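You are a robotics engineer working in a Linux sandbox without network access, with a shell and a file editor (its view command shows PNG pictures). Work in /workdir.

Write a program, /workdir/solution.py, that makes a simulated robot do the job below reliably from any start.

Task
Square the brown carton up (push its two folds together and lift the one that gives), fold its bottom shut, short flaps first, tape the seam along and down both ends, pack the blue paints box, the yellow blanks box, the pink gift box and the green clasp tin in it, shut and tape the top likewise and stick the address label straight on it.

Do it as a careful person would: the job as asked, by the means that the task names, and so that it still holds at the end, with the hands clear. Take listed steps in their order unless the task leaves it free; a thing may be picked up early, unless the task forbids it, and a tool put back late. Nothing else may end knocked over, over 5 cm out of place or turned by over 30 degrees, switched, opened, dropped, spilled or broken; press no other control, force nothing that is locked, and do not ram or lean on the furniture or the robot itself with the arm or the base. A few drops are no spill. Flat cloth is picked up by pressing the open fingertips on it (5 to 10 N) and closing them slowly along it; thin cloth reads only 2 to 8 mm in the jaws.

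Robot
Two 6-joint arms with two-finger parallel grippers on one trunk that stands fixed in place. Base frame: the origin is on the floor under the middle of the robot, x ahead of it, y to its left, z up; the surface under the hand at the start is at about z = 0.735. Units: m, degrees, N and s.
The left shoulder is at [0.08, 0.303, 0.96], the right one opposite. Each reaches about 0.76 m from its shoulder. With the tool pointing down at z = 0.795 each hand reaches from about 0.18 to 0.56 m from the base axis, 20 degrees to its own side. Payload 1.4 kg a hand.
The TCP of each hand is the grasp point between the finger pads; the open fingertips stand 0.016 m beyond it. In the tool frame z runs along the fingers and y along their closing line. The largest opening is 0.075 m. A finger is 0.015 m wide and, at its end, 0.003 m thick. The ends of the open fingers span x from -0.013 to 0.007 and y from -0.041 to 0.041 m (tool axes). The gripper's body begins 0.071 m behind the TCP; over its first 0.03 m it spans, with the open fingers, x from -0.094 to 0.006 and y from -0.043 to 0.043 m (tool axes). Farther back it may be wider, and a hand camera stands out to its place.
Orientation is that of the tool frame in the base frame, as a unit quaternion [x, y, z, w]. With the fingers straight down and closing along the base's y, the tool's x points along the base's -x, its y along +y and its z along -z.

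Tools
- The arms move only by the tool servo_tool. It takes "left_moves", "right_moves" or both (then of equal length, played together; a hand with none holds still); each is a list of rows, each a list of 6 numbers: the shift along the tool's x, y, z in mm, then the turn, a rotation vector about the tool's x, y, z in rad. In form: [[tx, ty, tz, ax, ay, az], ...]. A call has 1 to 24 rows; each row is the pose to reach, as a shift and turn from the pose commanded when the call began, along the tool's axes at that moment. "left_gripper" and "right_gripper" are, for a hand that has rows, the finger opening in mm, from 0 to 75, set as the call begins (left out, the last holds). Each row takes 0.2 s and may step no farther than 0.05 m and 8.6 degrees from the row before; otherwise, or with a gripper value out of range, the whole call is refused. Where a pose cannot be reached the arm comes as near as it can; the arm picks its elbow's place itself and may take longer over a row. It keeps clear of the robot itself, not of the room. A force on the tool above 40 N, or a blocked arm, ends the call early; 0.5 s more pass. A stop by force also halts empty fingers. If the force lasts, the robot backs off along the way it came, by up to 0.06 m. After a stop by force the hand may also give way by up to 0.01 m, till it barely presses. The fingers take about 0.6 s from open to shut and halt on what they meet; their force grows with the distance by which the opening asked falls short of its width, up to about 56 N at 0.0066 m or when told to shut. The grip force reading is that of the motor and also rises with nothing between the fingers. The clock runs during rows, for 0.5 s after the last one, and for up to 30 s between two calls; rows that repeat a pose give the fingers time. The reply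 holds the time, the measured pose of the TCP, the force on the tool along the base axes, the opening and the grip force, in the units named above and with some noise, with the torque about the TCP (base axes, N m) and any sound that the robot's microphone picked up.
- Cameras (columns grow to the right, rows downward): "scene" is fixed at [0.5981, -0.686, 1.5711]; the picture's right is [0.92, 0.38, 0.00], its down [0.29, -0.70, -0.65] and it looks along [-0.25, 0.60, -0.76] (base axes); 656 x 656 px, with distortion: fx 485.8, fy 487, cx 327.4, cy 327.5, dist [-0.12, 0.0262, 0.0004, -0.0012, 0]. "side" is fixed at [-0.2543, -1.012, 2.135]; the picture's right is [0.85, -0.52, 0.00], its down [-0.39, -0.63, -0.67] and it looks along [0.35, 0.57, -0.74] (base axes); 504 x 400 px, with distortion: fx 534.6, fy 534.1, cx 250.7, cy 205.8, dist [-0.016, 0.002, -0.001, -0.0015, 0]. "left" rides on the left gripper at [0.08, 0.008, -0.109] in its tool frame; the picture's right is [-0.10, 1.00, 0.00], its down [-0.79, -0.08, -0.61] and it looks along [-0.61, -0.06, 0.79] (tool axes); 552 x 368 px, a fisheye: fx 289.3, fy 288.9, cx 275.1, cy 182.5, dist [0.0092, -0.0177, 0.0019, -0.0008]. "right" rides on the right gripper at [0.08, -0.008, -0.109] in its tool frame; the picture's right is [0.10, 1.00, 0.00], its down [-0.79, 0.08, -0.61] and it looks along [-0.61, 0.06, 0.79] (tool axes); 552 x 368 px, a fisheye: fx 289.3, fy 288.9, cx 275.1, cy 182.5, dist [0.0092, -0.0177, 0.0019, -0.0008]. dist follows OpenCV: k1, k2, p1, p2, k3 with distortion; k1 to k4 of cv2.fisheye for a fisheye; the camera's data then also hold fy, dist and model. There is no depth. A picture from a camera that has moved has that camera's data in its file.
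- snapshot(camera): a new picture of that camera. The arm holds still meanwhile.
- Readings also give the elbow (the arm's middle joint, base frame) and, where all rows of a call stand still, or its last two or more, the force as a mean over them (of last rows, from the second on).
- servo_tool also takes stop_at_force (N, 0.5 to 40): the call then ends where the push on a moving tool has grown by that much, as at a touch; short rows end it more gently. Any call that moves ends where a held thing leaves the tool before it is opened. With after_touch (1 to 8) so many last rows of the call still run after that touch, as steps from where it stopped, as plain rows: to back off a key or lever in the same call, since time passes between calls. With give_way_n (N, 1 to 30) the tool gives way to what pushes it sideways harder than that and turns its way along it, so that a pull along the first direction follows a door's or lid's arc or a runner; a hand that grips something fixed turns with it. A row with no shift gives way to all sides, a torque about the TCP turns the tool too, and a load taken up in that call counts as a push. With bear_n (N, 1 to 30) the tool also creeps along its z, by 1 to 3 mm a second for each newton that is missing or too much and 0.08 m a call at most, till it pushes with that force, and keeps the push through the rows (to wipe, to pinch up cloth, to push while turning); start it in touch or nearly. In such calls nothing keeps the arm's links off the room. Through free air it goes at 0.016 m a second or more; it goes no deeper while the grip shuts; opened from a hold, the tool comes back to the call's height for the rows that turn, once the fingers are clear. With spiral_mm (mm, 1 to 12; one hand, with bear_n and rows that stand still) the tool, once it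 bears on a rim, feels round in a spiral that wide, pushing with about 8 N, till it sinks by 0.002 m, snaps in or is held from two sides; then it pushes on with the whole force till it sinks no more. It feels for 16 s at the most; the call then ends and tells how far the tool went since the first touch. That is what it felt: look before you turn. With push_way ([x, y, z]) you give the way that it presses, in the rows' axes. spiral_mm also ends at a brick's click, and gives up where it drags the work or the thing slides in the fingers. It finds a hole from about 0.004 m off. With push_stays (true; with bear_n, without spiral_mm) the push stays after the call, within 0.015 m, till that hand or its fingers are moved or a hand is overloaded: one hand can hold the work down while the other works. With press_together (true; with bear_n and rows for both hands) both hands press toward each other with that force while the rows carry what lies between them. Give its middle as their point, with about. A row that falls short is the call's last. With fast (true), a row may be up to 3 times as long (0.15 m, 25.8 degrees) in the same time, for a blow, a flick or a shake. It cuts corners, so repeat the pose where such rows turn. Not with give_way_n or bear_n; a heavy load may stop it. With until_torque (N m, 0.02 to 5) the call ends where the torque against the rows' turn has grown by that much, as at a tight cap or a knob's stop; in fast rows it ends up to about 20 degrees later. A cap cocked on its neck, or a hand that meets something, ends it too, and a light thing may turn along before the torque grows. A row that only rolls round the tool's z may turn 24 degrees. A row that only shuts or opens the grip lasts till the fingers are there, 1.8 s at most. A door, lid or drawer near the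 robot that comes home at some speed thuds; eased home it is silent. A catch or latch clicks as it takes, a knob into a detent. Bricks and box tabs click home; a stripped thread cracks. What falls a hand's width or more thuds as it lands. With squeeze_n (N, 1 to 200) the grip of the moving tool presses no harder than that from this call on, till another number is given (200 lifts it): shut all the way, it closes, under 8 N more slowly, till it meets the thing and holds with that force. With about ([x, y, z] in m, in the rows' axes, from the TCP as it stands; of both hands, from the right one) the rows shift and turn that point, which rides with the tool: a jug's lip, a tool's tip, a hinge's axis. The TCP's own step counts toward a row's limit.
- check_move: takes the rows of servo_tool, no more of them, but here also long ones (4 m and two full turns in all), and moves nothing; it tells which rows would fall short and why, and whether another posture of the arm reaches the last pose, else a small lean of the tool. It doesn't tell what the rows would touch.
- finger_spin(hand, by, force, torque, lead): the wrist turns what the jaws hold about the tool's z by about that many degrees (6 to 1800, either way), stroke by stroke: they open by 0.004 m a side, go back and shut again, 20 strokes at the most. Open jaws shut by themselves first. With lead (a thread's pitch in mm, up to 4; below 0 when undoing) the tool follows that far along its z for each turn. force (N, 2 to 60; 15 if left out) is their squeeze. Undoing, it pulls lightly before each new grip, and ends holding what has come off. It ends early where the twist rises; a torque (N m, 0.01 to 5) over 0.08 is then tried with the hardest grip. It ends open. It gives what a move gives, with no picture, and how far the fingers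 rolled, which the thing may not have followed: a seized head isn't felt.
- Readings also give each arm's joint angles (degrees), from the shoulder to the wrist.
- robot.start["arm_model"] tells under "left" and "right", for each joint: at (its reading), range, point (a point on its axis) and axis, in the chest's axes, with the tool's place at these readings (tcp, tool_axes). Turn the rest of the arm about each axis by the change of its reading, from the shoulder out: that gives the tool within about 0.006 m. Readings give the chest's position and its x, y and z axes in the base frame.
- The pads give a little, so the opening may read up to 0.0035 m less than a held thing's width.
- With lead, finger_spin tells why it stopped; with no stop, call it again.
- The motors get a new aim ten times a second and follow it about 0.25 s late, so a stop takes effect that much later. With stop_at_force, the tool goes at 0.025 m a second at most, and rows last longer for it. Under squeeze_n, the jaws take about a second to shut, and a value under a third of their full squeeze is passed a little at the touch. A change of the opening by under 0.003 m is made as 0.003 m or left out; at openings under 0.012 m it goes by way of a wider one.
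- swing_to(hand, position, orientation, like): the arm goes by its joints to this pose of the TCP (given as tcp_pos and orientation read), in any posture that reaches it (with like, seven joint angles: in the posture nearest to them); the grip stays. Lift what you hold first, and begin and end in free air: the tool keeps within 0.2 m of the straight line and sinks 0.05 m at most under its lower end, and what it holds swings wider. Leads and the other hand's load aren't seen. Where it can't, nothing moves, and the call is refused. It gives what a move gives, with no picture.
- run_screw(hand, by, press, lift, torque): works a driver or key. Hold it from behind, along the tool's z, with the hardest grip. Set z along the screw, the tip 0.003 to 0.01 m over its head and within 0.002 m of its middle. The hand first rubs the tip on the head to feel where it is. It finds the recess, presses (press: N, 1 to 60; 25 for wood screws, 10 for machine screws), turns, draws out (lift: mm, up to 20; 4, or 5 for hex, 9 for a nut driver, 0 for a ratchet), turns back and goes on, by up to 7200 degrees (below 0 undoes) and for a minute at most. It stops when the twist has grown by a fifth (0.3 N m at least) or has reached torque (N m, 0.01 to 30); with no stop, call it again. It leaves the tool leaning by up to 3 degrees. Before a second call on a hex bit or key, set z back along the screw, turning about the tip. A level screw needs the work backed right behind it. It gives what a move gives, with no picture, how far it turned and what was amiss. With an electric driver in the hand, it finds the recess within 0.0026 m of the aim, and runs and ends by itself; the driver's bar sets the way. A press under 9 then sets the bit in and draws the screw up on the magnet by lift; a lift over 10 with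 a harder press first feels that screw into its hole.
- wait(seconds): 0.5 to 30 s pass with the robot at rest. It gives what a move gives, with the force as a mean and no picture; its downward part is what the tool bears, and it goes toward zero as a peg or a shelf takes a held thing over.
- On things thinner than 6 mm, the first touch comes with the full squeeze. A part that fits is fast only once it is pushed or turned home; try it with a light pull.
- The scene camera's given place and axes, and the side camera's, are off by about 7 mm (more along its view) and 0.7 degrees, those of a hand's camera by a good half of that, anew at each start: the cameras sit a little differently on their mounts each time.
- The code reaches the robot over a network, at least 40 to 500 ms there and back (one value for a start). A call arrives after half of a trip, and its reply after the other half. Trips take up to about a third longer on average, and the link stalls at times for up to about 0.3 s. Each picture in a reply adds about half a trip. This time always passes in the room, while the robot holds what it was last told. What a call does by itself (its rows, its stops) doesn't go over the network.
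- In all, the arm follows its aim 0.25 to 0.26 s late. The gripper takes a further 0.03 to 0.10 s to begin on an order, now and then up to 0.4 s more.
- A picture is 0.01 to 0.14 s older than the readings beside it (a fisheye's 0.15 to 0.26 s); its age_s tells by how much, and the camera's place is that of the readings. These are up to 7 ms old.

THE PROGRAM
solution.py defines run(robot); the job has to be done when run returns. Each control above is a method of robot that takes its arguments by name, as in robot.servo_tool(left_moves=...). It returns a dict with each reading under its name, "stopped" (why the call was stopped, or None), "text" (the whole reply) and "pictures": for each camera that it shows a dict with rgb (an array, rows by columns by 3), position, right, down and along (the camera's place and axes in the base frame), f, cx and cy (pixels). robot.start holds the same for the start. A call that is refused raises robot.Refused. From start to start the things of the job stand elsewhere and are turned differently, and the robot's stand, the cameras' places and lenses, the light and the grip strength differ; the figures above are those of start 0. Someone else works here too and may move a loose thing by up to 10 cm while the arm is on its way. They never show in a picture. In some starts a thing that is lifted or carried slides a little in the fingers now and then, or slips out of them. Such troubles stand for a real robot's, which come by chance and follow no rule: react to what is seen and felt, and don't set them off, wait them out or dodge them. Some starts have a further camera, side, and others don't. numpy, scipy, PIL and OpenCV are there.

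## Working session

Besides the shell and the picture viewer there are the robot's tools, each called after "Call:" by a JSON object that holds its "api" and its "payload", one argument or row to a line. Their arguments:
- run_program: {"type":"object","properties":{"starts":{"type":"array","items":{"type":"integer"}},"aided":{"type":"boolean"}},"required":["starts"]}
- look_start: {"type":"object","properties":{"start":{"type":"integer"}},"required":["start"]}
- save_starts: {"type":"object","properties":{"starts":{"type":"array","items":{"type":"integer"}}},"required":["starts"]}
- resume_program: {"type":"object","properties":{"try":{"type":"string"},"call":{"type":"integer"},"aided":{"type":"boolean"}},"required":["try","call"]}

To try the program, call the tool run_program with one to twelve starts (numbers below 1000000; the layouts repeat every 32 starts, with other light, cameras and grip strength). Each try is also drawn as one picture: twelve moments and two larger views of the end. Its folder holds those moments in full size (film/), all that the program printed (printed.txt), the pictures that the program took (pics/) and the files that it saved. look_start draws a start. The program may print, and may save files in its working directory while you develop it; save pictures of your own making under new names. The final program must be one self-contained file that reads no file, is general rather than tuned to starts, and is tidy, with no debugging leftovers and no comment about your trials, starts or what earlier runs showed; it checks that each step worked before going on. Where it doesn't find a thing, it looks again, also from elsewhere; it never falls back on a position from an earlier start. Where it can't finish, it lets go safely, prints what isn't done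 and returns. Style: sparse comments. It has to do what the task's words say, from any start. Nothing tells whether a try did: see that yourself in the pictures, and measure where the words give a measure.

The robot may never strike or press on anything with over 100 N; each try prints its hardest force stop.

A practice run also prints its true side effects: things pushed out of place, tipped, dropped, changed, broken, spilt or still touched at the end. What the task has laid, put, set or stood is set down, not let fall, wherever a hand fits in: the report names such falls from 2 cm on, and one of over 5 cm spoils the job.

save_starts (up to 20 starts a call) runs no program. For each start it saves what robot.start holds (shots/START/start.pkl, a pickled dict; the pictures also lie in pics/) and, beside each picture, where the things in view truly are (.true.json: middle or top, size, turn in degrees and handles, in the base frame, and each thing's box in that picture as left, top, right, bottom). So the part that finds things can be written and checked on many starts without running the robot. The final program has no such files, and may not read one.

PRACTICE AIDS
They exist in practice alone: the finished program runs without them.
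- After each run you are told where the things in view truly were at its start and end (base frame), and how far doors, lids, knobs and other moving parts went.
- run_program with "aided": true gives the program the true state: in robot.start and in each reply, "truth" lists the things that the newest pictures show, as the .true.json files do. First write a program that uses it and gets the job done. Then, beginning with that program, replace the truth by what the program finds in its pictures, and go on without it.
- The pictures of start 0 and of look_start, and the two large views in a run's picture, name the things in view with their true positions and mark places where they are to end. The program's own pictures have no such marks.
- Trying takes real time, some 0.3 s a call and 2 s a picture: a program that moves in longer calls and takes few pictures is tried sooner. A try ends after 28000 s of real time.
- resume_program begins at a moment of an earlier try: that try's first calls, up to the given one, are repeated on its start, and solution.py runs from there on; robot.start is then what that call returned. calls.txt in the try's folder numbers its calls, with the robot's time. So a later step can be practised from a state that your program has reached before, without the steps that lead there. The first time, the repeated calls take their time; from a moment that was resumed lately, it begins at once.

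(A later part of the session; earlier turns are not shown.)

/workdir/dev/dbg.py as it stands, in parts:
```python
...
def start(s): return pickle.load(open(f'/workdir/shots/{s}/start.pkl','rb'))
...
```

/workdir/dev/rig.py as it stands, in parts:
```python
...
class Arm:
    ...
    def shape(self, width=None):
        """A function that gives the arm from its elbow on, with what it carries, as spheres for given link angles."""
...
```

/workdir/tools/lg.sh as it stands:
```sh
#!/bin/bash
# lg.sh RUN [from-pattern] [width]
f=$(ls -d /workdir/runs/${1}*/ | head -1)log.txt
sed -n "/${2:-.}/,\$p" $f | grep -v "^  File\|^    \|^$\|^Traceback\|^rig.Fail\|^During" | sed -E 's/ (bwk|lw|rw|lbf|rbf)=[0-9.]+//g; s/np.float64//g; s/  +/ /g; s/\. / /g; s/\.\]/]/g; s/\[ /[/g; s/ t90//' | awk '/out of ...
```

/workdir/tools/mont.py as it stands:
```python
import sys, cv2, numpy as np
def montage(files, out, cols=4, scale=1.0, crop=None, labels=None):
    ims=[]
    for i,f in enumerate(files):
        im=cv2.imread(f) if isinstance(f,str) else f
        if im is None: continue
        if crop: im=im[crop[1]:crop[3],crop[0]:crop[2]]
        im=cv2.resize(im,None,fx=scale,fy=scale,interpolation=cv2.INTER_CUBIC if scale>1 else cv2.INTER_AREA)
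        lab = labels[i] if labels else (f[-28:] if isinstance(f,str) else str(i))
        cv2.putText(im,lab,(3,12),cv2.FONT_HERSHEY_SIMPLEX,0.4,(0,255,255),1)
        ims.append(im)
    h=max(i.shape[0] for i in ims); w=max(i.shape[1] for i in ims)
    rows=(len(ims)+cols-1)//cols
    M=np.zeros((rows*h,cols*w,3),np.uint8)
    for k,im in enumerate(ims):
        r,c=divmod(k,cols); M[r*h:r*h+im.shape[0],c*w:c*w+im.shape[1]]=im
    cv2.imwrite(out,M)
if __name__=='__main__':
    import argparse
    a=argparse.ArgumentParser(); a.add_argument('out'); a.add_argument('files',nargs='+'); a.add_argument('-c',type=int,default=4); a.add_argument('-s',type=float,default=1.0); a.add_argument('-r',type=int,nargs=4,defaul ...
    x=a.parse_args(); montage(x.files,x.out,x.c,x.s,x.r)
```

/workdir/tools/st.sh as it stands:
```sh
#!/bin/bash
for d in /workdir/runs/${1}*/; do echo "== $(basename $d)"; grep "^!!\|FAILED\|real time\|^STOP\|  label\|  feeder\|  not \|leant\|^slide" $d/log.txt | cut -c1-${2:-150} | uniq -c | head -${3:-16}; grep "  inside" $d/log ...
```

Call:
{"api": "run_program", "payload": {
  "starts": [102,99,104,105],
  "aided": true
}}

```text
start 102: the program ran to its end; ended at 872 s after 534 calls; force stops 0; side effects: none; picture: runs/072_start102/film.png
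truly, at the start (base frame, m): blue paints box middle [0.506, 0.427, 0.754], turned 167.0 degrees; brown carton inside top [0.489, 0.224, 0.813], turned -83.0 degrees; yellow blanks box middle [0.409, 0.4, 0.752], turned -86.0 degrees; pink gift box middle [0.446, 0.547, 0.749], turned 120.0 degrees; green clasp tin middle [0.581, -0.476, 0.752], turned 93.0 degrees; address label middle [0.62, 0.466, 0.81], turned -98.0 degrees; brown carton back bottom flap middle [0.463, 0.069, 0.746], turned to 0.0 degrees (shut 90.0, open 0.0); brown carton right bottom flap middle [0.471, 0.035, 0.739], turned to -0.0 degrees (shut 90.0, open 0.0); brown carton front bottom flap middle [0.445, 0.218, 0.737], turned to 0.0 degrees (shut 90.0, open 0.0); brown carton back wall middle [0.551, 0.08, 0.746], turned to 178.0 degrees (shut 90.0, open 0.0); brown carton right wall middle [0.556, 0.045, 0.739], turned to 2.0 degrees (shut 90.0, open 0.0); brown carton left bottom flap middle [0.444, 0.253, 0.743], turned to 0.0 degrees (shut 90.0, open 0.0); brown carton left wall middle [0.529, 0.264, 0.743], turned to 2.0 degrees (shut 90.0, open 0.0); brown carton right top flap middle [0.64, 0.056, 0.739], turned to -0.0 degrees (shut 90.0, open 0.0); brown carton back top flap middle [0.639, 0.091, 0.746], turned to 0.0 degrees (shut 90.0, open 0.0)
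truly, at the end (base frame, m): brown carton middle [0.519, 0.027, 0.861], turned 111.0 degrees; blue paints box middle [0.506, 0.427, 0.754], turned 167.0 degrees; brown carton inside top [0.447, 0.0, 0.906], turned 111.0 degrees; yellow blanks box middle [0.409, 0.4, 0.752], turned -86.0 degrees; pink gift box middle [0.446, 0.547, 0.749], turned 120.0 degrees; green clasp tin middle [0.581, -0.476, 0.752], turned 93.0 degrees; address label middle [0.62, 0.466, 0.81], turned -98.0 degrees; brown carton right wall middle [0.407, 0.107, 0.861], turned to 87.8 degrees (shut 90.0, open 0.0); brown carton right bottom flap middle [0.419, 0.071, 0.907], turned to 91.5 degrees (shut 90.0, open 0.0); brown carton back bottom flap middle [0.402, -0.011, 0.935], turned to 53.3 degrees (shut 90.0, open 0.0); brown carton left bottom flap middle [0.473, -0.066, 0.908], turned to 90.8 degrees (shut 90.0, open 0.0); brown carton left wall middle [0.485, -0.102, 0.861], turned to 87.8 degrees (shut 90.0, open 0.0); brown carton back wall middle [0.373, -0.022, 0.861], turned to 92.2 degrees (shut 90.0, open 0.0); brown carton right top flap middle [0.407, 0.107, 0.777], turned to -0.0 degrees (shut 90.0, open 0.0); brown carton front bottom flap middle [0.508, 0.023, 0.949], turned to 17.5 degrees (shut 90.0, open 0.0); brown carton left top flap middle [0.485, -0.102, 0.777], turned to 0.8 degrees (shut 90.0, open 0.0)
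truly, parts that move: brown carton back bottom flap turns from 90 (shut) to 0 (open) degrees: 0 at the start, -14.9 to 90.4 on the way, 53.3 at the end; brown carton right bottom flap turns from 90 (shut) to 0 (open) degrees: -0 at the start, -0 to 172 on the way, 91.5 at the end; brown carton front bottom flap turns from 90 (shut) to 0 (open) degrees: 0 at the start, -4.4 to 37.7 on the way, 17.5 at the end; brown carton back wall turns from 90 (shut) to 0 (open) degrees: 178 at the start, 45 to 178 on the way, 92.2 at the end; brown carton right wall turns from 90 (shut) to 0 (open) degrees: 2 at the start, 2 to 135 on the way, 87.8 at the end; brown carton left bottom flap turns from 90 (shut) to 0 (open) degrees: 0 at the start, 0 to 171.7 on the way, 90.8 at the end; brown carton left wall turns from 90 (shut) to 0 (open) degrees: 2 at the start, 2 to 135 on the way, 87.8 at the end; brown carton right top flap turns from 90 (shut) to 0 (open) degrees: -0 at the start, -0 to -0 on the way, -0 at the end
Stopped because the tape does not take hold. Not done: shutting and taping the bottom; turning the carton upright; packing; shutting and taping the top; putting the tape gun back; labelling.

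start 99: the program ran to its end; ended at 1411 s after 791 calls; force stops 0; side effects: none; picture: runs/072_start99/film.png
truly, at the start (base frame, m): brown carton middle [0.464, 0.033, 0.737], turned -93.0 degrees; blue paints box middle [0.326, 0.419, 0.754], turned 119.0 degrees; brown carton inside top [0.419, 0.036, 0.813], turned -93.0 degrees; yellow blanks box middle [0.305, 0.178, 0.752], turned -114.0 degrees; pink gift box middle [0.395, 0.256, 0.749], turned 97.0 degrees; green clasp tin middle [0.376, -0.575, 0.752], turned 150.0 degrees; address label middle [0.614, 0.196, 0.81], turned -88.0 degrees; brown carton back bottom flap middle [0.366, -0.112, 0.746], turned to 0.0 degrees (shut 90.0, open 0.0); brown carton right bottom flap middle [0.368, -0.147, 0.739], turned to -0.0 degrees (shut 90.0, open 0.0); brown carton front bottom flap middle [0.375, 0.038, 0.737], turned to 0.0 degrees (shut 90.0, open 0.0); brown carton back wall middle [0.455, -0.117, 0.746], turned to 178.0 degrees (shut 90.0, open 0.0); brown carton left bottom flap middle [0.381, 0.073, 0.743], turned to 0.0 degrees (shut 90.0, open 0.0); brown carton right wall middle [0.453, -0.152, 0.739], turned to 2.0 degrees (shut 90.0, open 0.0); brown carton left wall middle [0.466, 0.068, 0.743], turned to 2.0 degrees (shut 90.0, open 0.0); brown carton back top flap middle [0.544, -0.122, 0.746], turned to 0.0 degrees (shut 90.0, open 0.0); brown carton front top flap middle [0.552, 0.028, 0.737], turned to 0.0 degrees (shut 90.0, open 0.0)
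truly, at the end (base frame, m): brown carton middle [0.347, -0.02, 0.787], turned 109.0 degrees; blue paints box middle [0.436, 0.067, 0.761], turned 110.0 degrees; brown carton inside top [0.419, 0.005, 0.743], turned 109.0 degrees; yellow blanks box middle [0.364, 0.05, 0.759], turned 110.0 degrees; pink gift box middle [0.372, 0.05, 0.79], turned -70.0 degrees; green clasp tin middle [0.452, -0.009, 0.758], turned 122.0 degrees; address label middle [0.452, 0.011, 0.84], turned -162.0 degrees; brown carton right top flap middle [0.395, 0.074, 0.834], turned to 89.9 degrees (shut 90.0, open 0.0); brown carton right wall middle [0.383, 0.11, 0.787], turned to 90.4 degrees (shut 90.0, open 0.0); brown carton front top flap middle [0.383, -0.008, 0.838], turned to 90.0 degrees (shut 90.0, open 0.0); brown carton back top flap middle [0.456, 0.017, 0.838], turned to 90.2 degrees (shut 90.0, open 0.0); brown carton right bottom flap middle [0.395, 0.074, 0.74], turned to 89.7 degrees (shut 90.0, open 0.0); brown carton back wall middle [0.492, 0.029, 0.787], turned to 89.6 degrees (shut 90.0, open 0.0); brown carton front bottom flap middle [0.383, -0.008, 0.737], turned to 90.0 degrees (shut 90.0, open 0.0); brown carton back bottom flap middle [0.456, 0.017, 0.737], turned to 90.0 degrees (shut 90.0, open 0.0); brown carton left top flap middle [0.444, -0.065, 0.833], turned to 92.1 degrees (shut 90.0, open 0.0)
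truly, parts that move: brown carton back bottom flap turns from 90 (shut) to 0 (open) degrees: 0 at the start, -15.5 to 90.5 on the way, 90 at the end; brown carton right bottom flap turns from 90 (shut) to 0 (open) degrees: -0 at the start, -0 to 172 on the way, 89.7 at the end; brown carton front bottom flap turns from 90 (shut) to 0 (open) degrees: 0 at the start, 0 to 90.5 on the way, 90 at the end; brown carton back wall turns from 90 (shut) to 0 (open) degrees: 178 at the start, 45 to 178 on the way, 89.6 at the end; brown carton left bottom flap turns from 90 (shut) to 0 (open) degrees: 0 at the start, 0 to 172 on the way, 89.7 at the end; brown carton right wall turns from 90 (shut) to 0 (open) degrees: 2 at the start, 2 to 135 on the way, 90.4 at the end; brown carton left wall turns from 90 (shut) to 0 (open) degrees: 2 at the start, 2 to 135 on the way, 90.4 at the end; brown carton back top flap turns from 90 (shut) to 0 (open) degrees: 0 at the start, -1 to 90.4 on the way, 90.2 at the end
The carton is packed, sealed and labelled.

start 104: the program ran to its end; ended at 1634 s after 911 calls; force stops 0; side effects: none; picture: runs/072_start104/film.png
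truly, at the start (base frame, m): blue paints box middle [0.361, 0.397, 0.754], turned 129.0 degrees; brown carton inside top [0.428, -0.026, 0.813], turned -90.0 degrees; yellow blanks box middle [0.347, 0.146, 0.752], turned 126.0 degrees; pink gift box middle [0.492, 0.169, 0.749], turned 15.0 degrees; green clasp tin middle [0.457, -0.54, 0.752], turned 143.0 degrees; address label middle [0.608, 0.234, 0.81], turned -90.0 degrees; brown carton back bottom flap middle [0.384, -0.176, 0.746], turned to 0.0 degrees (shut 90.0, open 0.0); brown carton left bottom flap middle [0.388, 0.009, 0.743], turned to 0.0 degrees (shut 90.0, open 0.0); brown carton front bottom flap middle [0.384, -0.026, 0.737], turned to 0.0 degrees (shut 90.0, open 0.0); brown carton right bottom flap middle [0.388, -0.211, 0.739], turned to -0.0 degrees (shut 90.0, open 0.0); brown carton back wall middle [0.473, -0.176, 0.746], turned to 178.0 degrees (shut 90.0, open 0.0); brown carton left wall middle [0.473, 0.009, 0.743], turned to 2.0 degrees (shut 90.0, open 0.0); brown carton right wall middle [0.473, -0.211, 0.739], turned to 2.0 degrees (shut 90.0, open 0.0); brown carton back top flap middle [0.562, -0.176, 0.746], turned to 0.0 degrees (shut 90.0, open 0.0); brown carton left top flap middle [0.558, 0.009, 0.743], turned to 0.0 degrees (shut 90.0, open 0.0); brown carton front top flap middle [0.562, -0.026, 0.737], turned to 0.0 degrees (shut 90.0, open 0.0)
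truly, at the end (base frame, m): brown carton middle [0.352, -0.024, 0.787], turned 112.0 degrees; blue paints box middle [0.434, 0.075, 0.761], turned -67.0 degrees; brown carton inside top [0.423, 0.005, 0.743], turned 112.0 degrees; yellow blanks box middle [0.366, 0.048, 0.759], turned -67.0 degrees; pink gift box middle [0.372, 0.049, 0.79], turned 115.0 degrees; green clasp tin middle [0.452, -0.005, 0.758], turned 123.0 degrees; address label middle [0.446, 0.012, 0.84], turned -160.0 degrees; brown carton right top flap middle [0.396, 0.073, 0.834], turned to 89.9 degrees (shut 90.0, open 0.0); brown carton right wall middle [0.382, 0.108, 0.787], turned to 89.9 degrees (shut 90.0, open 0.0); brown carton front top flap middle [0.388, -0.01, 0.838], turned to 90.1 degrees (shut 90.0, open 0.0); brown carton back top flap middle [0.459, 0.019, 0.838], turned to 90.2 degrees (shut 90.0, open 0.0); brown carton right bottom flap middle [0.396, 0.073, 0.74], turned to 89.7 degrees (shut 90.0, open 0.0); brown carton back wall middle [0.495, 0.033, 0.787], turned to 90.1 degrees (shut 90.0, open 0.0)
truly, parts that move: brown carton back bottom flap turns from 90 (shut) to 0 (open) degrees: 0 at the start, -15.6 to 90.5 on the way, 90 at the end; brown carton left bottom flap turns from 90 (shut) to 0 (open) degrees: 0 at the start, 0 to 172 on the way, 89.7 at the end; brown carton front bottom flap turns from 90 (shut) to 0 (open) degrees: 0 at the start, 0 to 90.5 on the way, 90 at the end; brown carton right bottom flap turns from 90 (shut) to 0 (open) degrees: -0 at the start, -0 to 170.8 on the way, 89.7 at the end; brown carton back wall turns from 90 (shut) to 0 (open) degrees: 178 at the start, 45 to 178 on the way, 90.1 at the end; brown carton left wall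 turns from 90 (shut) to 0 (open) degrees: 2 at the start, 2 to 135 on the way, 89.9 at the end; brown carton right wall turns from 90 (shut) to 0 (open) degrees: 2 at the start, 2 to 135 on the way, 89.9 at the end; brown carton back top flap turns from 90 (shut) to 0 (open) degrees: 0 at the start, 0 to 90.4 on the way, 90.2 at the end
The carton is packed, sealed and labelled.

start 105: the program ran to its end; ended at 902 s after 570 calls; force stops 0; side effects: none; picture: runs/072_start105/film.png
truly, at the start (base frame, m): brown carton middle [0.409, 0.13, 0.737], turned -98.0 degrees; blue paints box middle [0.411, 0.397, 0.754], turned 154.0 degrees; brown carton inside top [0.364, 0.136, 0.813], turned -98.0 degrees; yellow blanks box middle [0.3, 0.392, 0.752], turned -117.0 degrees; pink gift box middle [0.281, 0.281, 0.749], turned 51.0 degrees; green clasp tin middle [0.296, -0.416, 0.752], turned 100.0 degrees; address label middle [0.606, 0.353, 0.81], turned -89.0 degrees; brown carton back bottom flap middle [0.301, -0.007, 0.746], turned to 0.0 degrees (shut 90.0, open 0.0); brown carton right bottom flap middle [0.3, -0.042, 0.739], turned to -0.0 degrees (shut 90.0, open 0.0); brown carton back wall middle [0.389, -0.019, 0.746], turned to 178.0 degrees (shut 90.0, open 0.0); brown carton left bottom flap middle [0.329, 0.176, 0.743], turned to 0.0 degrees (shut 90.0, open 0.0); brown carton left wall middle [0.413, 0.164, 0.743], turned to 2.0 degrees (shut 90.0, open 0.0); brown carton right wall middle [0.384, -0.054, 0.739], turned to 2.0 degrees (shut 90.0, open 0.0); brown carton front bottom flap middle [0.321, 0.141, 0.737], turned to 0.0 degrees (shut 90.0, open 0.0); brown carton left top flap middle [0.497, 0.153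, 0.743], turned to 0.0 degrees (shut 90.0, open 0.0); brown carton back top flap middle [0.477, -0.031, 0.746], turned to 0.0 degrees (shut 90.0, open 0.0)
truly, at the end (base frame, m): brown carton middle [0.508, 0.044, 0.861], turned 106.0 degrees; blue paints box middle [0.411, 0.397, 0.754], turned 154.0 degrees; brown carton inside top [0.434, 0.023, 0.906], turned 106.0 degrees; yellow blanks box middle [0.3, 0.392, 0.752], turned -117.0 degrees; pink gift box middle [0.281, 0.281, 0.749], turned 51.0 degrees; green clasp tin middle [0.296, -0.416, 0.752], turned 100.0 degrees; address label middle [0.606, 0.353, 0.81], turned -89.0 degrees; brown carton right wall middle [0.402, 0.133, 0.861], turned to 87.4 degrees (shut 90.0, open 0.0); brown carton right bottom flap middle [0.412, 0.096, 0.907], turned to 91.4 degrees (shut 90.0, open 0.0); brown carton back bottom flap middle [0.388, 0.016, 0.935], turned to 53.3 degrees (shut 90.0, open 0.0); brown carton right top flap middle [0.403, 0.134, 0.777], turned to -0.1 degrees (shut 90.0, open 0.0); brown carton left bottom flap middle [0.455, -0.044, 0.908], turned to 90.8 degrees (shut 90.0, open 0.0); brown carton left wall middle [0.464, -0.082, 0.861], turned to 87.4 degrees (shut 90.0, open 0.0); brown carton front bottom flap middle [0.479, 0.036, 0.935], turned to 53.1 degrees (shut 90.0, open 0.0); brown carton back wall middle [0.359, 0.008, 0.861], turned to 92.6 degrees (shut 90.0, open 0.0); brown carton left top flap middle [0.464, -0.081, 0.777], turned to 1.0 degrees (shut 90.0, open 0.0)
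truly, parts that move: brown carton back bottom flap turns from 90 (shut) to 0 (open) degrees: 0 at the start, -15.6 to 90.5 on the way, 53.3 at the end; brown carton right bottom flap turns from 90 (shut) to 0 (open) degrees: -0 at the start, -0 to 172 on the way, 91.4 at the end; brown carton back wall turns from 90 (shut) to 0 (open) degrees: 178 at the start, 45 to 178 on the way, 92.6 at the end; brown carton left bottom flap turns from 90 (shut) to 0 (open) degrees: 0 at the start, 0 to 172 on the way, 90.8 at the end; brown carton left wall turns from 90 (shut) to 0 (open) degrees: 2 at the start, 2 to 135 on the way, 87.4 at the end; brown carton right wall turns from 90 (shut) to 0 (open) degrees: 2 at the start, 2 to 135 on the way, 87.4 at the end; brown carton front bottom flap turns from 90 (shut) to 0 (open) degrees: 0 at the start, -2.4 to 90.4 on the way, 53.1 at the end; brown carton left top flap turns from 90 (shut) to 0 (open) degrees: 0 at the start, 0 to 1.4 on the way, 1 at the end
Stopped because the tape gun cannot be found. Not done: shutting and taping the bottom; turning the carton upright; packing; shutting and taping the top; putting the tape gun back; labelling.
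```

```bash
cd /workdir && tools/st.sh 072
```

```text
== 072_start102
      1 !! get_bearings () the carton was moved
      1   not yellow (array([  0.417,   0.395, -86.262]), np.float64(1.0), 18, np.float64(0.46))
      1   not pink None
      1   not flat (array([ 0.475, -0.01 ,  3.431]), np.float64(0.87), 84, np.float64(0.53))
      1   not flat (array([  0.421,   0.041, -84.393]), np.float64(0.58), 28, np.float64(0.26))
      1   not flat (array([  0.46 ,   0.067, 184.651]), np.float64(0.29), 86, np.float64(0.69))
      1   not flat (array([  0.421,   0.041, -84.333]), np.float64(0.58), 28, np.float64(0.26))
      1   not flat (array([ 0.468, -0.017, -1.276]), np.float64(0.86), 75, np.float64(0.48))
      1   not flat (array([  0.381,   0.036, 273.306]), np.float64(0.59), 27, np.float64(0.23))
      1   not flat (array([ 0.394,  0.041, 88.778]), np.float64(0.27), 86, np.float64(0.72))
      1   not flat (array([  0.382,   0.036, 273.324]), np.float64(0.59), 27, np.float64(0.23))
      1   not flat (array([  0.391,  -0.025, 181.65 ]), np.float64(0.28), 70, np.float64(0.56))
      1   not flat (array([  0.414,   0.037, -88.067]), np.float64(0.57), 28, np.float64(0.26))
      1   not flat (array([ 0.468, -0.017, -1.259]), np.float64(0.87), 79, np.float64(0.5))
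      1   not flat (array([  0.415,   0.037, -88.152]), np.float64(0.57), 28, np.float64(0.26))
      1   not flat (array([ 0.395,  0.043, 88.672]), np.float64(0.3), 83, np.float64(0.63))

== 072_start104
      1 !! restage ('pink',) the pink gift box is not held well
      1   not pink (array([ 0.491,  0.18 , 10.557]), np.float64(0.0), 0, np.float64(0.99))
      1 !! restage ('pink',) the pink gift box is not where it was
      1 STOP stopped in row 4 (left hand): the held thing left the tool; the commanded pose is now the measured one
      1 !! restage ('yellow',) the held thing left the tool
      1   feeder 0.00533341041633061 1.0
      1   label [-0.001 -0.024] -2.0345841711519626 1.0 60 0.9836065573770492
      1 real time 1599
blue 78 yellow 33 pink 69 green 39 
== 072_start105
      1   not gun (array([  0.398,  -0.478, -95.983]), np.float64(0.49), 72, np.float64(0.69))
      1 STOP stopped in row 12 (right hand): the held thing left the tool; the commanded pose is now the measured one
      1 !! tape_end (0.055,) the held thing left the tool
      1   not gun (array([ 0.65 , -0.339, 92.387]), np.float64(0.13), 21, np.float64(0.88))
      1   not gun (array([  0.57 ,  -0.274, 116.962]), np.float64(0.18), 35, np.float64(0.89))
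      1   not gun (array([  0.649,  -0.339, -51.177]), np.float64(0.12), 21, np.float64(0.99))
      1   not gun (array([  0.602,  -0.261, 109.262]), np.float64(0.3), 55, np.float64(0.92))
      1   not gun (array([ 0.65 , -0.339, 98.193]), np.float64(0.13), 20, np.float64(0.86))
      1   not gun None
      1   not gun (array([  0.636,  -0.349, 107.479]), np.float64(0.11), 17, np.float64(0.84))
      1   not gun None
      1   not gun (array([  0.649,  -0.339, -51.052]), np.float64(0.11), 19, np.float64(0.99))
      1   not gun None
      1   not gun (array([  0.639,  -0.347, -50.93 ]), np.float64(0.12), 21, np.float64(0.99))
      1   not gun (array([  0.659,  -0.184, -61.192]), np.float64(0.09), 7, np.float64(0.61))
      1   not gun (array([  0.637,  -0.349, 107.348]), np.float64(0.12), 19, np.float64(0.84))

== 072_start99
      1   not pink (array([  0.386,   0.256, -82.93 ]), np.float64(0.42), 16, np.float64(0.97))
      1 STOP stopped in row 4 (left hand): the arm was blocked (hand on something outside); the commanded pose is now the measured one
      1 !! set_straight (-68,) the arm was blocked (hand on something outside)
      1   feeder 0.002273057188306536 1.0
      1   label [-0.004 -0.033] -0.8207103021671571 1.0 54 0.9818181818181818
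      1 real time 1589
blue 91 yellow 63 pink 64 green 42 
```

```bash
cd /workdir && grep -E "^!!|^STOP|FAILED|^#####" runs/072_start102/log.txt | cut -c1-110; tools/lg.sh 072_start102 "== checkpoint.*short" 150 42
```

```text
##### finding the things 0
!! get_bearings () the carton was moved
##### making room 134
##### squaring the carton 161
##### shutting and taping the bottom 243
!! tape_end (0.055,) the tape does not take hold
!! tape_end (0.055,) the tape does not take hold
!! tape_end (0.055,) the tape does not take hold
!! tape_end (0.055,) the tape does not take hold
FAILED shutting and taping the bottom the tape does not take hold Traceback (most recent call last):
== checkpoint 265 short
 flaps -1,-4:0.96/50 4,48:0.75/40 60,-4:0.78/38 41,48:0.76/39
268 carton [0.437 -0.002] [115 2 94 94 -1 -5] 0.94/48 shown 0.30 | C[0.504, 0.038, 0.861] y116 bbfk=-5.5
270 carton [0.436 -0.004] [115 2 94 94 1 -4] 0.98/64 shown 0.38 | C[0.504, 0.038, 0.861] y116 bbfk=-5.5
271 carton [0.436 -0.004] [116 3 94 94 1 -4] 0.98/64 shown 0.38 | C[0.504, 0.038, 0.861] y116 bbfk=-5.5
273 carton [0.437 -0.004] [116 3 94 94 1 -4] 0.98/63 shown 0.37 | C[0.504, 0.038, 0.861] y116 bbfk=-5.5
274 carton [0.436 -0.004] [117 3 94 93 3 -4] 0.98/63 shown 0.37 | C[0.504, 0.038, 0.861] y116 bbfk=-5.5
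275 carton [0.436 -0.004] [117 3 94 93 3 -4] 0.98/64 shown 0.38 | C[0.504, 0.038, 0.861] y116 bbfk=-5.5
280 pinch l lag [1 1 -1] P [-0 -0 0] r lag [0 1 -1] P [-1 -1 1] 
282 (4, 16, 78) l lag [6 2 -1] P [-5 -1 -0] r lag [6 10 18] P [2 -0 -0] 
283 ((3.9), 14, 41) l lag [10 3 -2] P [-6 -0 1] r lag [-12 1 -11] P [7 2 -3] 
284 ((5.9), 18, 69) l lag [10 3 -2] P [-8 -1 1] r lag [-1 10 13] P [8 3 -3] 
285 ((7.3), 27, 77) l lag [8 2 -2] P [-9 -2 1] r lag [5 14 20] P [5 1 -4] 
286 ((8.0), 39, 65) l lag [5 1 -2] P [-7 -2 -0] r lag [3 8 8] P [4 1 -5] 
287 ((8.2), 52, 62) l lag [3 0 -2] P [-6 -1 -1] r lag [3 7 5] P [3 1 -6] 
288 ((8.2), 66, 59) l lag [3 0 -2] P [-3 -1 -1] r lag [2 8 4] P [1 -1 -7] 
289 ((8.1), 83, 57) l lag [2 -1 -2] P [-2 -0 -1] r lag [0 5 -1] P [-1 -1 -6] 
291 twist l lag [1 1 -2] P [-2 1 0] 
293 carton [0.448 -0.002] [123 3 90 90 89 28] 0.95/40 shown 0.27 | C[0.502, 0.041, 0.861] y118 bbfk=90.3 btfk=3.7 fbf=24.3
295 carton [0.448 -0.002] [122 3 89 90 89 25] 0.96/52 shown 0.36 | C[0.502, 0.04, 0.861] y118 bbfk=90.3 btfk=3.9 fbf=24.3
297 42 l lag [-22 3 -25] P [1 -1 -0] r lag [0 2 -0] P [1 0 -12] 
298 57 l lag [-22 6 -28] P [0 -1 -1] r lag [0 2 -0] P [1 0 -12] 
299 73 l lag [-11 2 -13] P [1 -1 -6] r lag [0 1 -1] P [-0 -0 -12] 
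300 90 l lag [-3 -4 5] P [2 -1 -11] r lag [-1 1 -1] P [-1 -1 -12] 
304 hold l lag [-2 -9 2] P [1 1 -15] 
305 carton [0.449 -0.004] [120 2 90 90 90 90] 0.97/33 shown 0.25 | C[0.505, 0.037, 0.861] y117 bbfk=90.4 fbf=19.7 ftf=2.8
307 carton [0.436 -0.016] [123 4 90 90 90 90] 0.77/51 shown 0.49 | C[0.505, 0.037, 0.861] y117 bbfk=90.4 fbf=19.7 ftf=2.7
311 saw gun [0.425 -0.437 -80.5 ] 0.95/114 err [-10.8 -4.4 -0.5]
316 took gun 0.0217 [0.001 0.003 -0.001]
== checkpoint 317 gun
320 roll [-153.75 -45 112 0 0 ] at [-148 5 -50] P [-0.4 -0.6 0.1] 
321 roll [-123.75 -45 112 1 0 ] at [-114 -0 -44] P [-0.8 1.9 1.5] 
322 roll [-115.75 -45 112 1 0 ] at [-113 -2 -40] P [0.6 0.2 -0 ] 
323 roll [-107.75 -45 112 1 0 ] at [-112 -3 -43] P [1.1 0.7 0.2] 
324 roll [-99.75 -45 112 1 0 ] at [-111 -5 -43] P [1.6 0.8 0.7] 
325 roll [-129.75 -56 112 0 0 ] at [-134 -1 -57] P [0.5 -0.5 -0.1] 
326 roll [-123.75 -52 112 2 0 ] at [-124 -5 -47] P [1.8 0.4 -0.6] 
327 roll [-123.75 -46 112 5.5 0.5 ] at [-120 -3 -42] P [4.8 1 0.8] 
328 roll [-123.75 -12 112 5.5 0.5 ] at [-95 0 6] P [2.2 1.7 -0.6] 
329 roll [-153.75 -12 112 0 0 ] at [-147 4 -9] P [0.5 -2.6 -2.7] 
!! tape_end (0.055,) the tape does not take hold
344 saw gun [0.424 -0.441 -83.176] 0.79/94 err [-12.4 -3.4 -0.2]
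```

View /workdir/runs/072_start105/film.png

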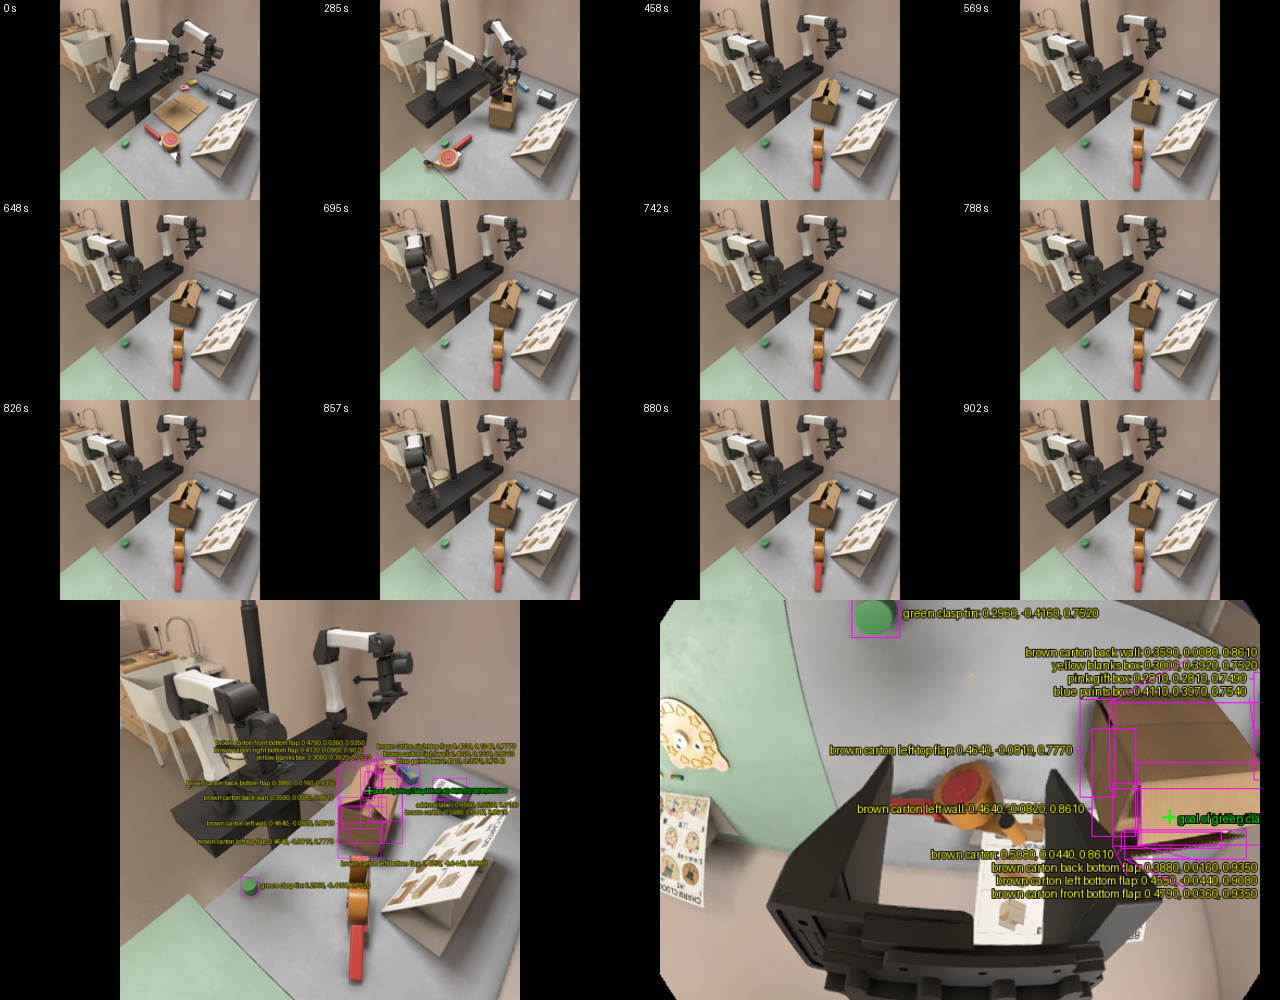

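```bash
cd /workdir && python3 tools/mont.py /tmp/m.png runs/072_start102/snaps/0268_scene.png runs/072_start102/snaps/0295_scene.png -c 2 -s 1.2; python3 - <<'EOF'
import sys,pickle; sys.path.insert(0,'/workdir/dev')
from vt import *
for n in range(32):
    s=start(n); p=s['pictures']['scene']; print(n,np.round(p['position'],2),p['rgb'].shape[:2],round(p['f']),'side' in s['pictures'] and np.round(s['pictures']['side']['position'],1),end=' | ' if n%2==0 else '\n')
EOF
```

```text
0 [ 0.6  -0.69  1.57] (656, 656) 486 [-0.3 -1.   2.1] | 1 [-0.01 -0.95  1.56] (656, 656) 771 [ 0.8 -0.6  1.6]
2 [ 0.58 -0.55  1.71] (656, 656) 488 [-0.6 -0.8  2. ] | 3 [ 0.09 -0.89  1.42] (656, 656) 603 [ 0.8 -0.9  1.9]
4 [ 0.28 -0.46  1.71] (656, 656) 555 [0.1 0.6 1.7] | 5 [-0.02 -0.78  1.45] (656, 656) 646 [-0.3 -1.3  1.9]
6 [ 0.36 -0.69  1.61] (656, 656) 570 [-0.2 -1.   2.1] | 7 [ 0.21 -0.38  1.74] (656, 656) 735 [ 0.8 -0.6  1.5]
8 [ 0.13 -0.75  1.55] (656, 656) 656 [ 0.8 -1.   1.9] | 9 [ 0.81 -0.66  1.45] (656, 656) 471 [-0.6 -1.5  2.1]
10 [ 0.8  -0.45  1.7 ] (656, 656) 494 [-0.3 -1.2  1.9] | 11 [ 0.26 -0.79  1.55] (656, 656) 565 [ 0.2 -1.3  2. ]
12 [ 0.51 -0.71  1.5 ] (656, 656) 526 [ 0.2 -0.1  1.9] | 13 [ 0.66 -0.66  1.64] (656, 656) 463 [0.  0.  2.2]
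14 [ 0.16 -0.78  1.55] (656, 656) 609 [ 0.8 -0.7  1.5] | 15 [ 0.28 -0.63  1.69] (656, 656) 582 [ 1.  -0.8  1.9]
16 [ 0.13 -0.99  1.78] (656, 656) 771 [ 0.8 -0.8  1.9] | 17 [ 0.18 -0.69  1.59] (656, 656) 635 [-0.  -1.2  2.1]
18 [ 0.4  -0.85  1.61] (656, 656) 596 [-0.2 -1.3  2. ] | 19 [ 0.78 -0.64  1.64] (656, 656) 530 [ 0.  -0.7  1.6]
20 [-0.14 -1.49  1.75] (656, 656) 771 [ 0.8 -0.8  1.9] | 21 [ 0.85 -0.75  1.59] (656, 656) 466 [-0.4 -1.2  1.9]
22 [-0.   -0.5   1.68] (656, 656) 569 [ 0.8 -0.6  1.6] | 23 [-0.02 -1.09  1.6 ] (656, 656) 771 [ 0.4 -0.7  1.7]
24 [ 0.1  -1.06  1.56] (656, 656) 771 [ 0.8 -0.6  1.5] | 25 [ 0.1  -0.55  1.68] (656, 656) 584 [-0.1 -1.   2.2]
26 [ 0.81 -1.04  2.19] (656, 656) 771 [ 0.1 -0.7  1.5] | 27 [ 0.75 -0.47  1.67] (656, 656) 475 [ 0.2 -0.8  1.4]
28 [ 0.81 -0.59  1.57] (656, 656) 490 [-0.2 -1.   2.2] | 29 [0.85 0.57 1.54] (656, 656) 530 [ 0.2 -0.5  1.5]
30 [ 0.25 -0.54  1.7 ] (656, 656) 580 [ 0.9 -0.9  1.8] | 31 [ 0.36 -0.85  1.46] (656, 656) 638 [ 0.9 -0.5  1.7]
```

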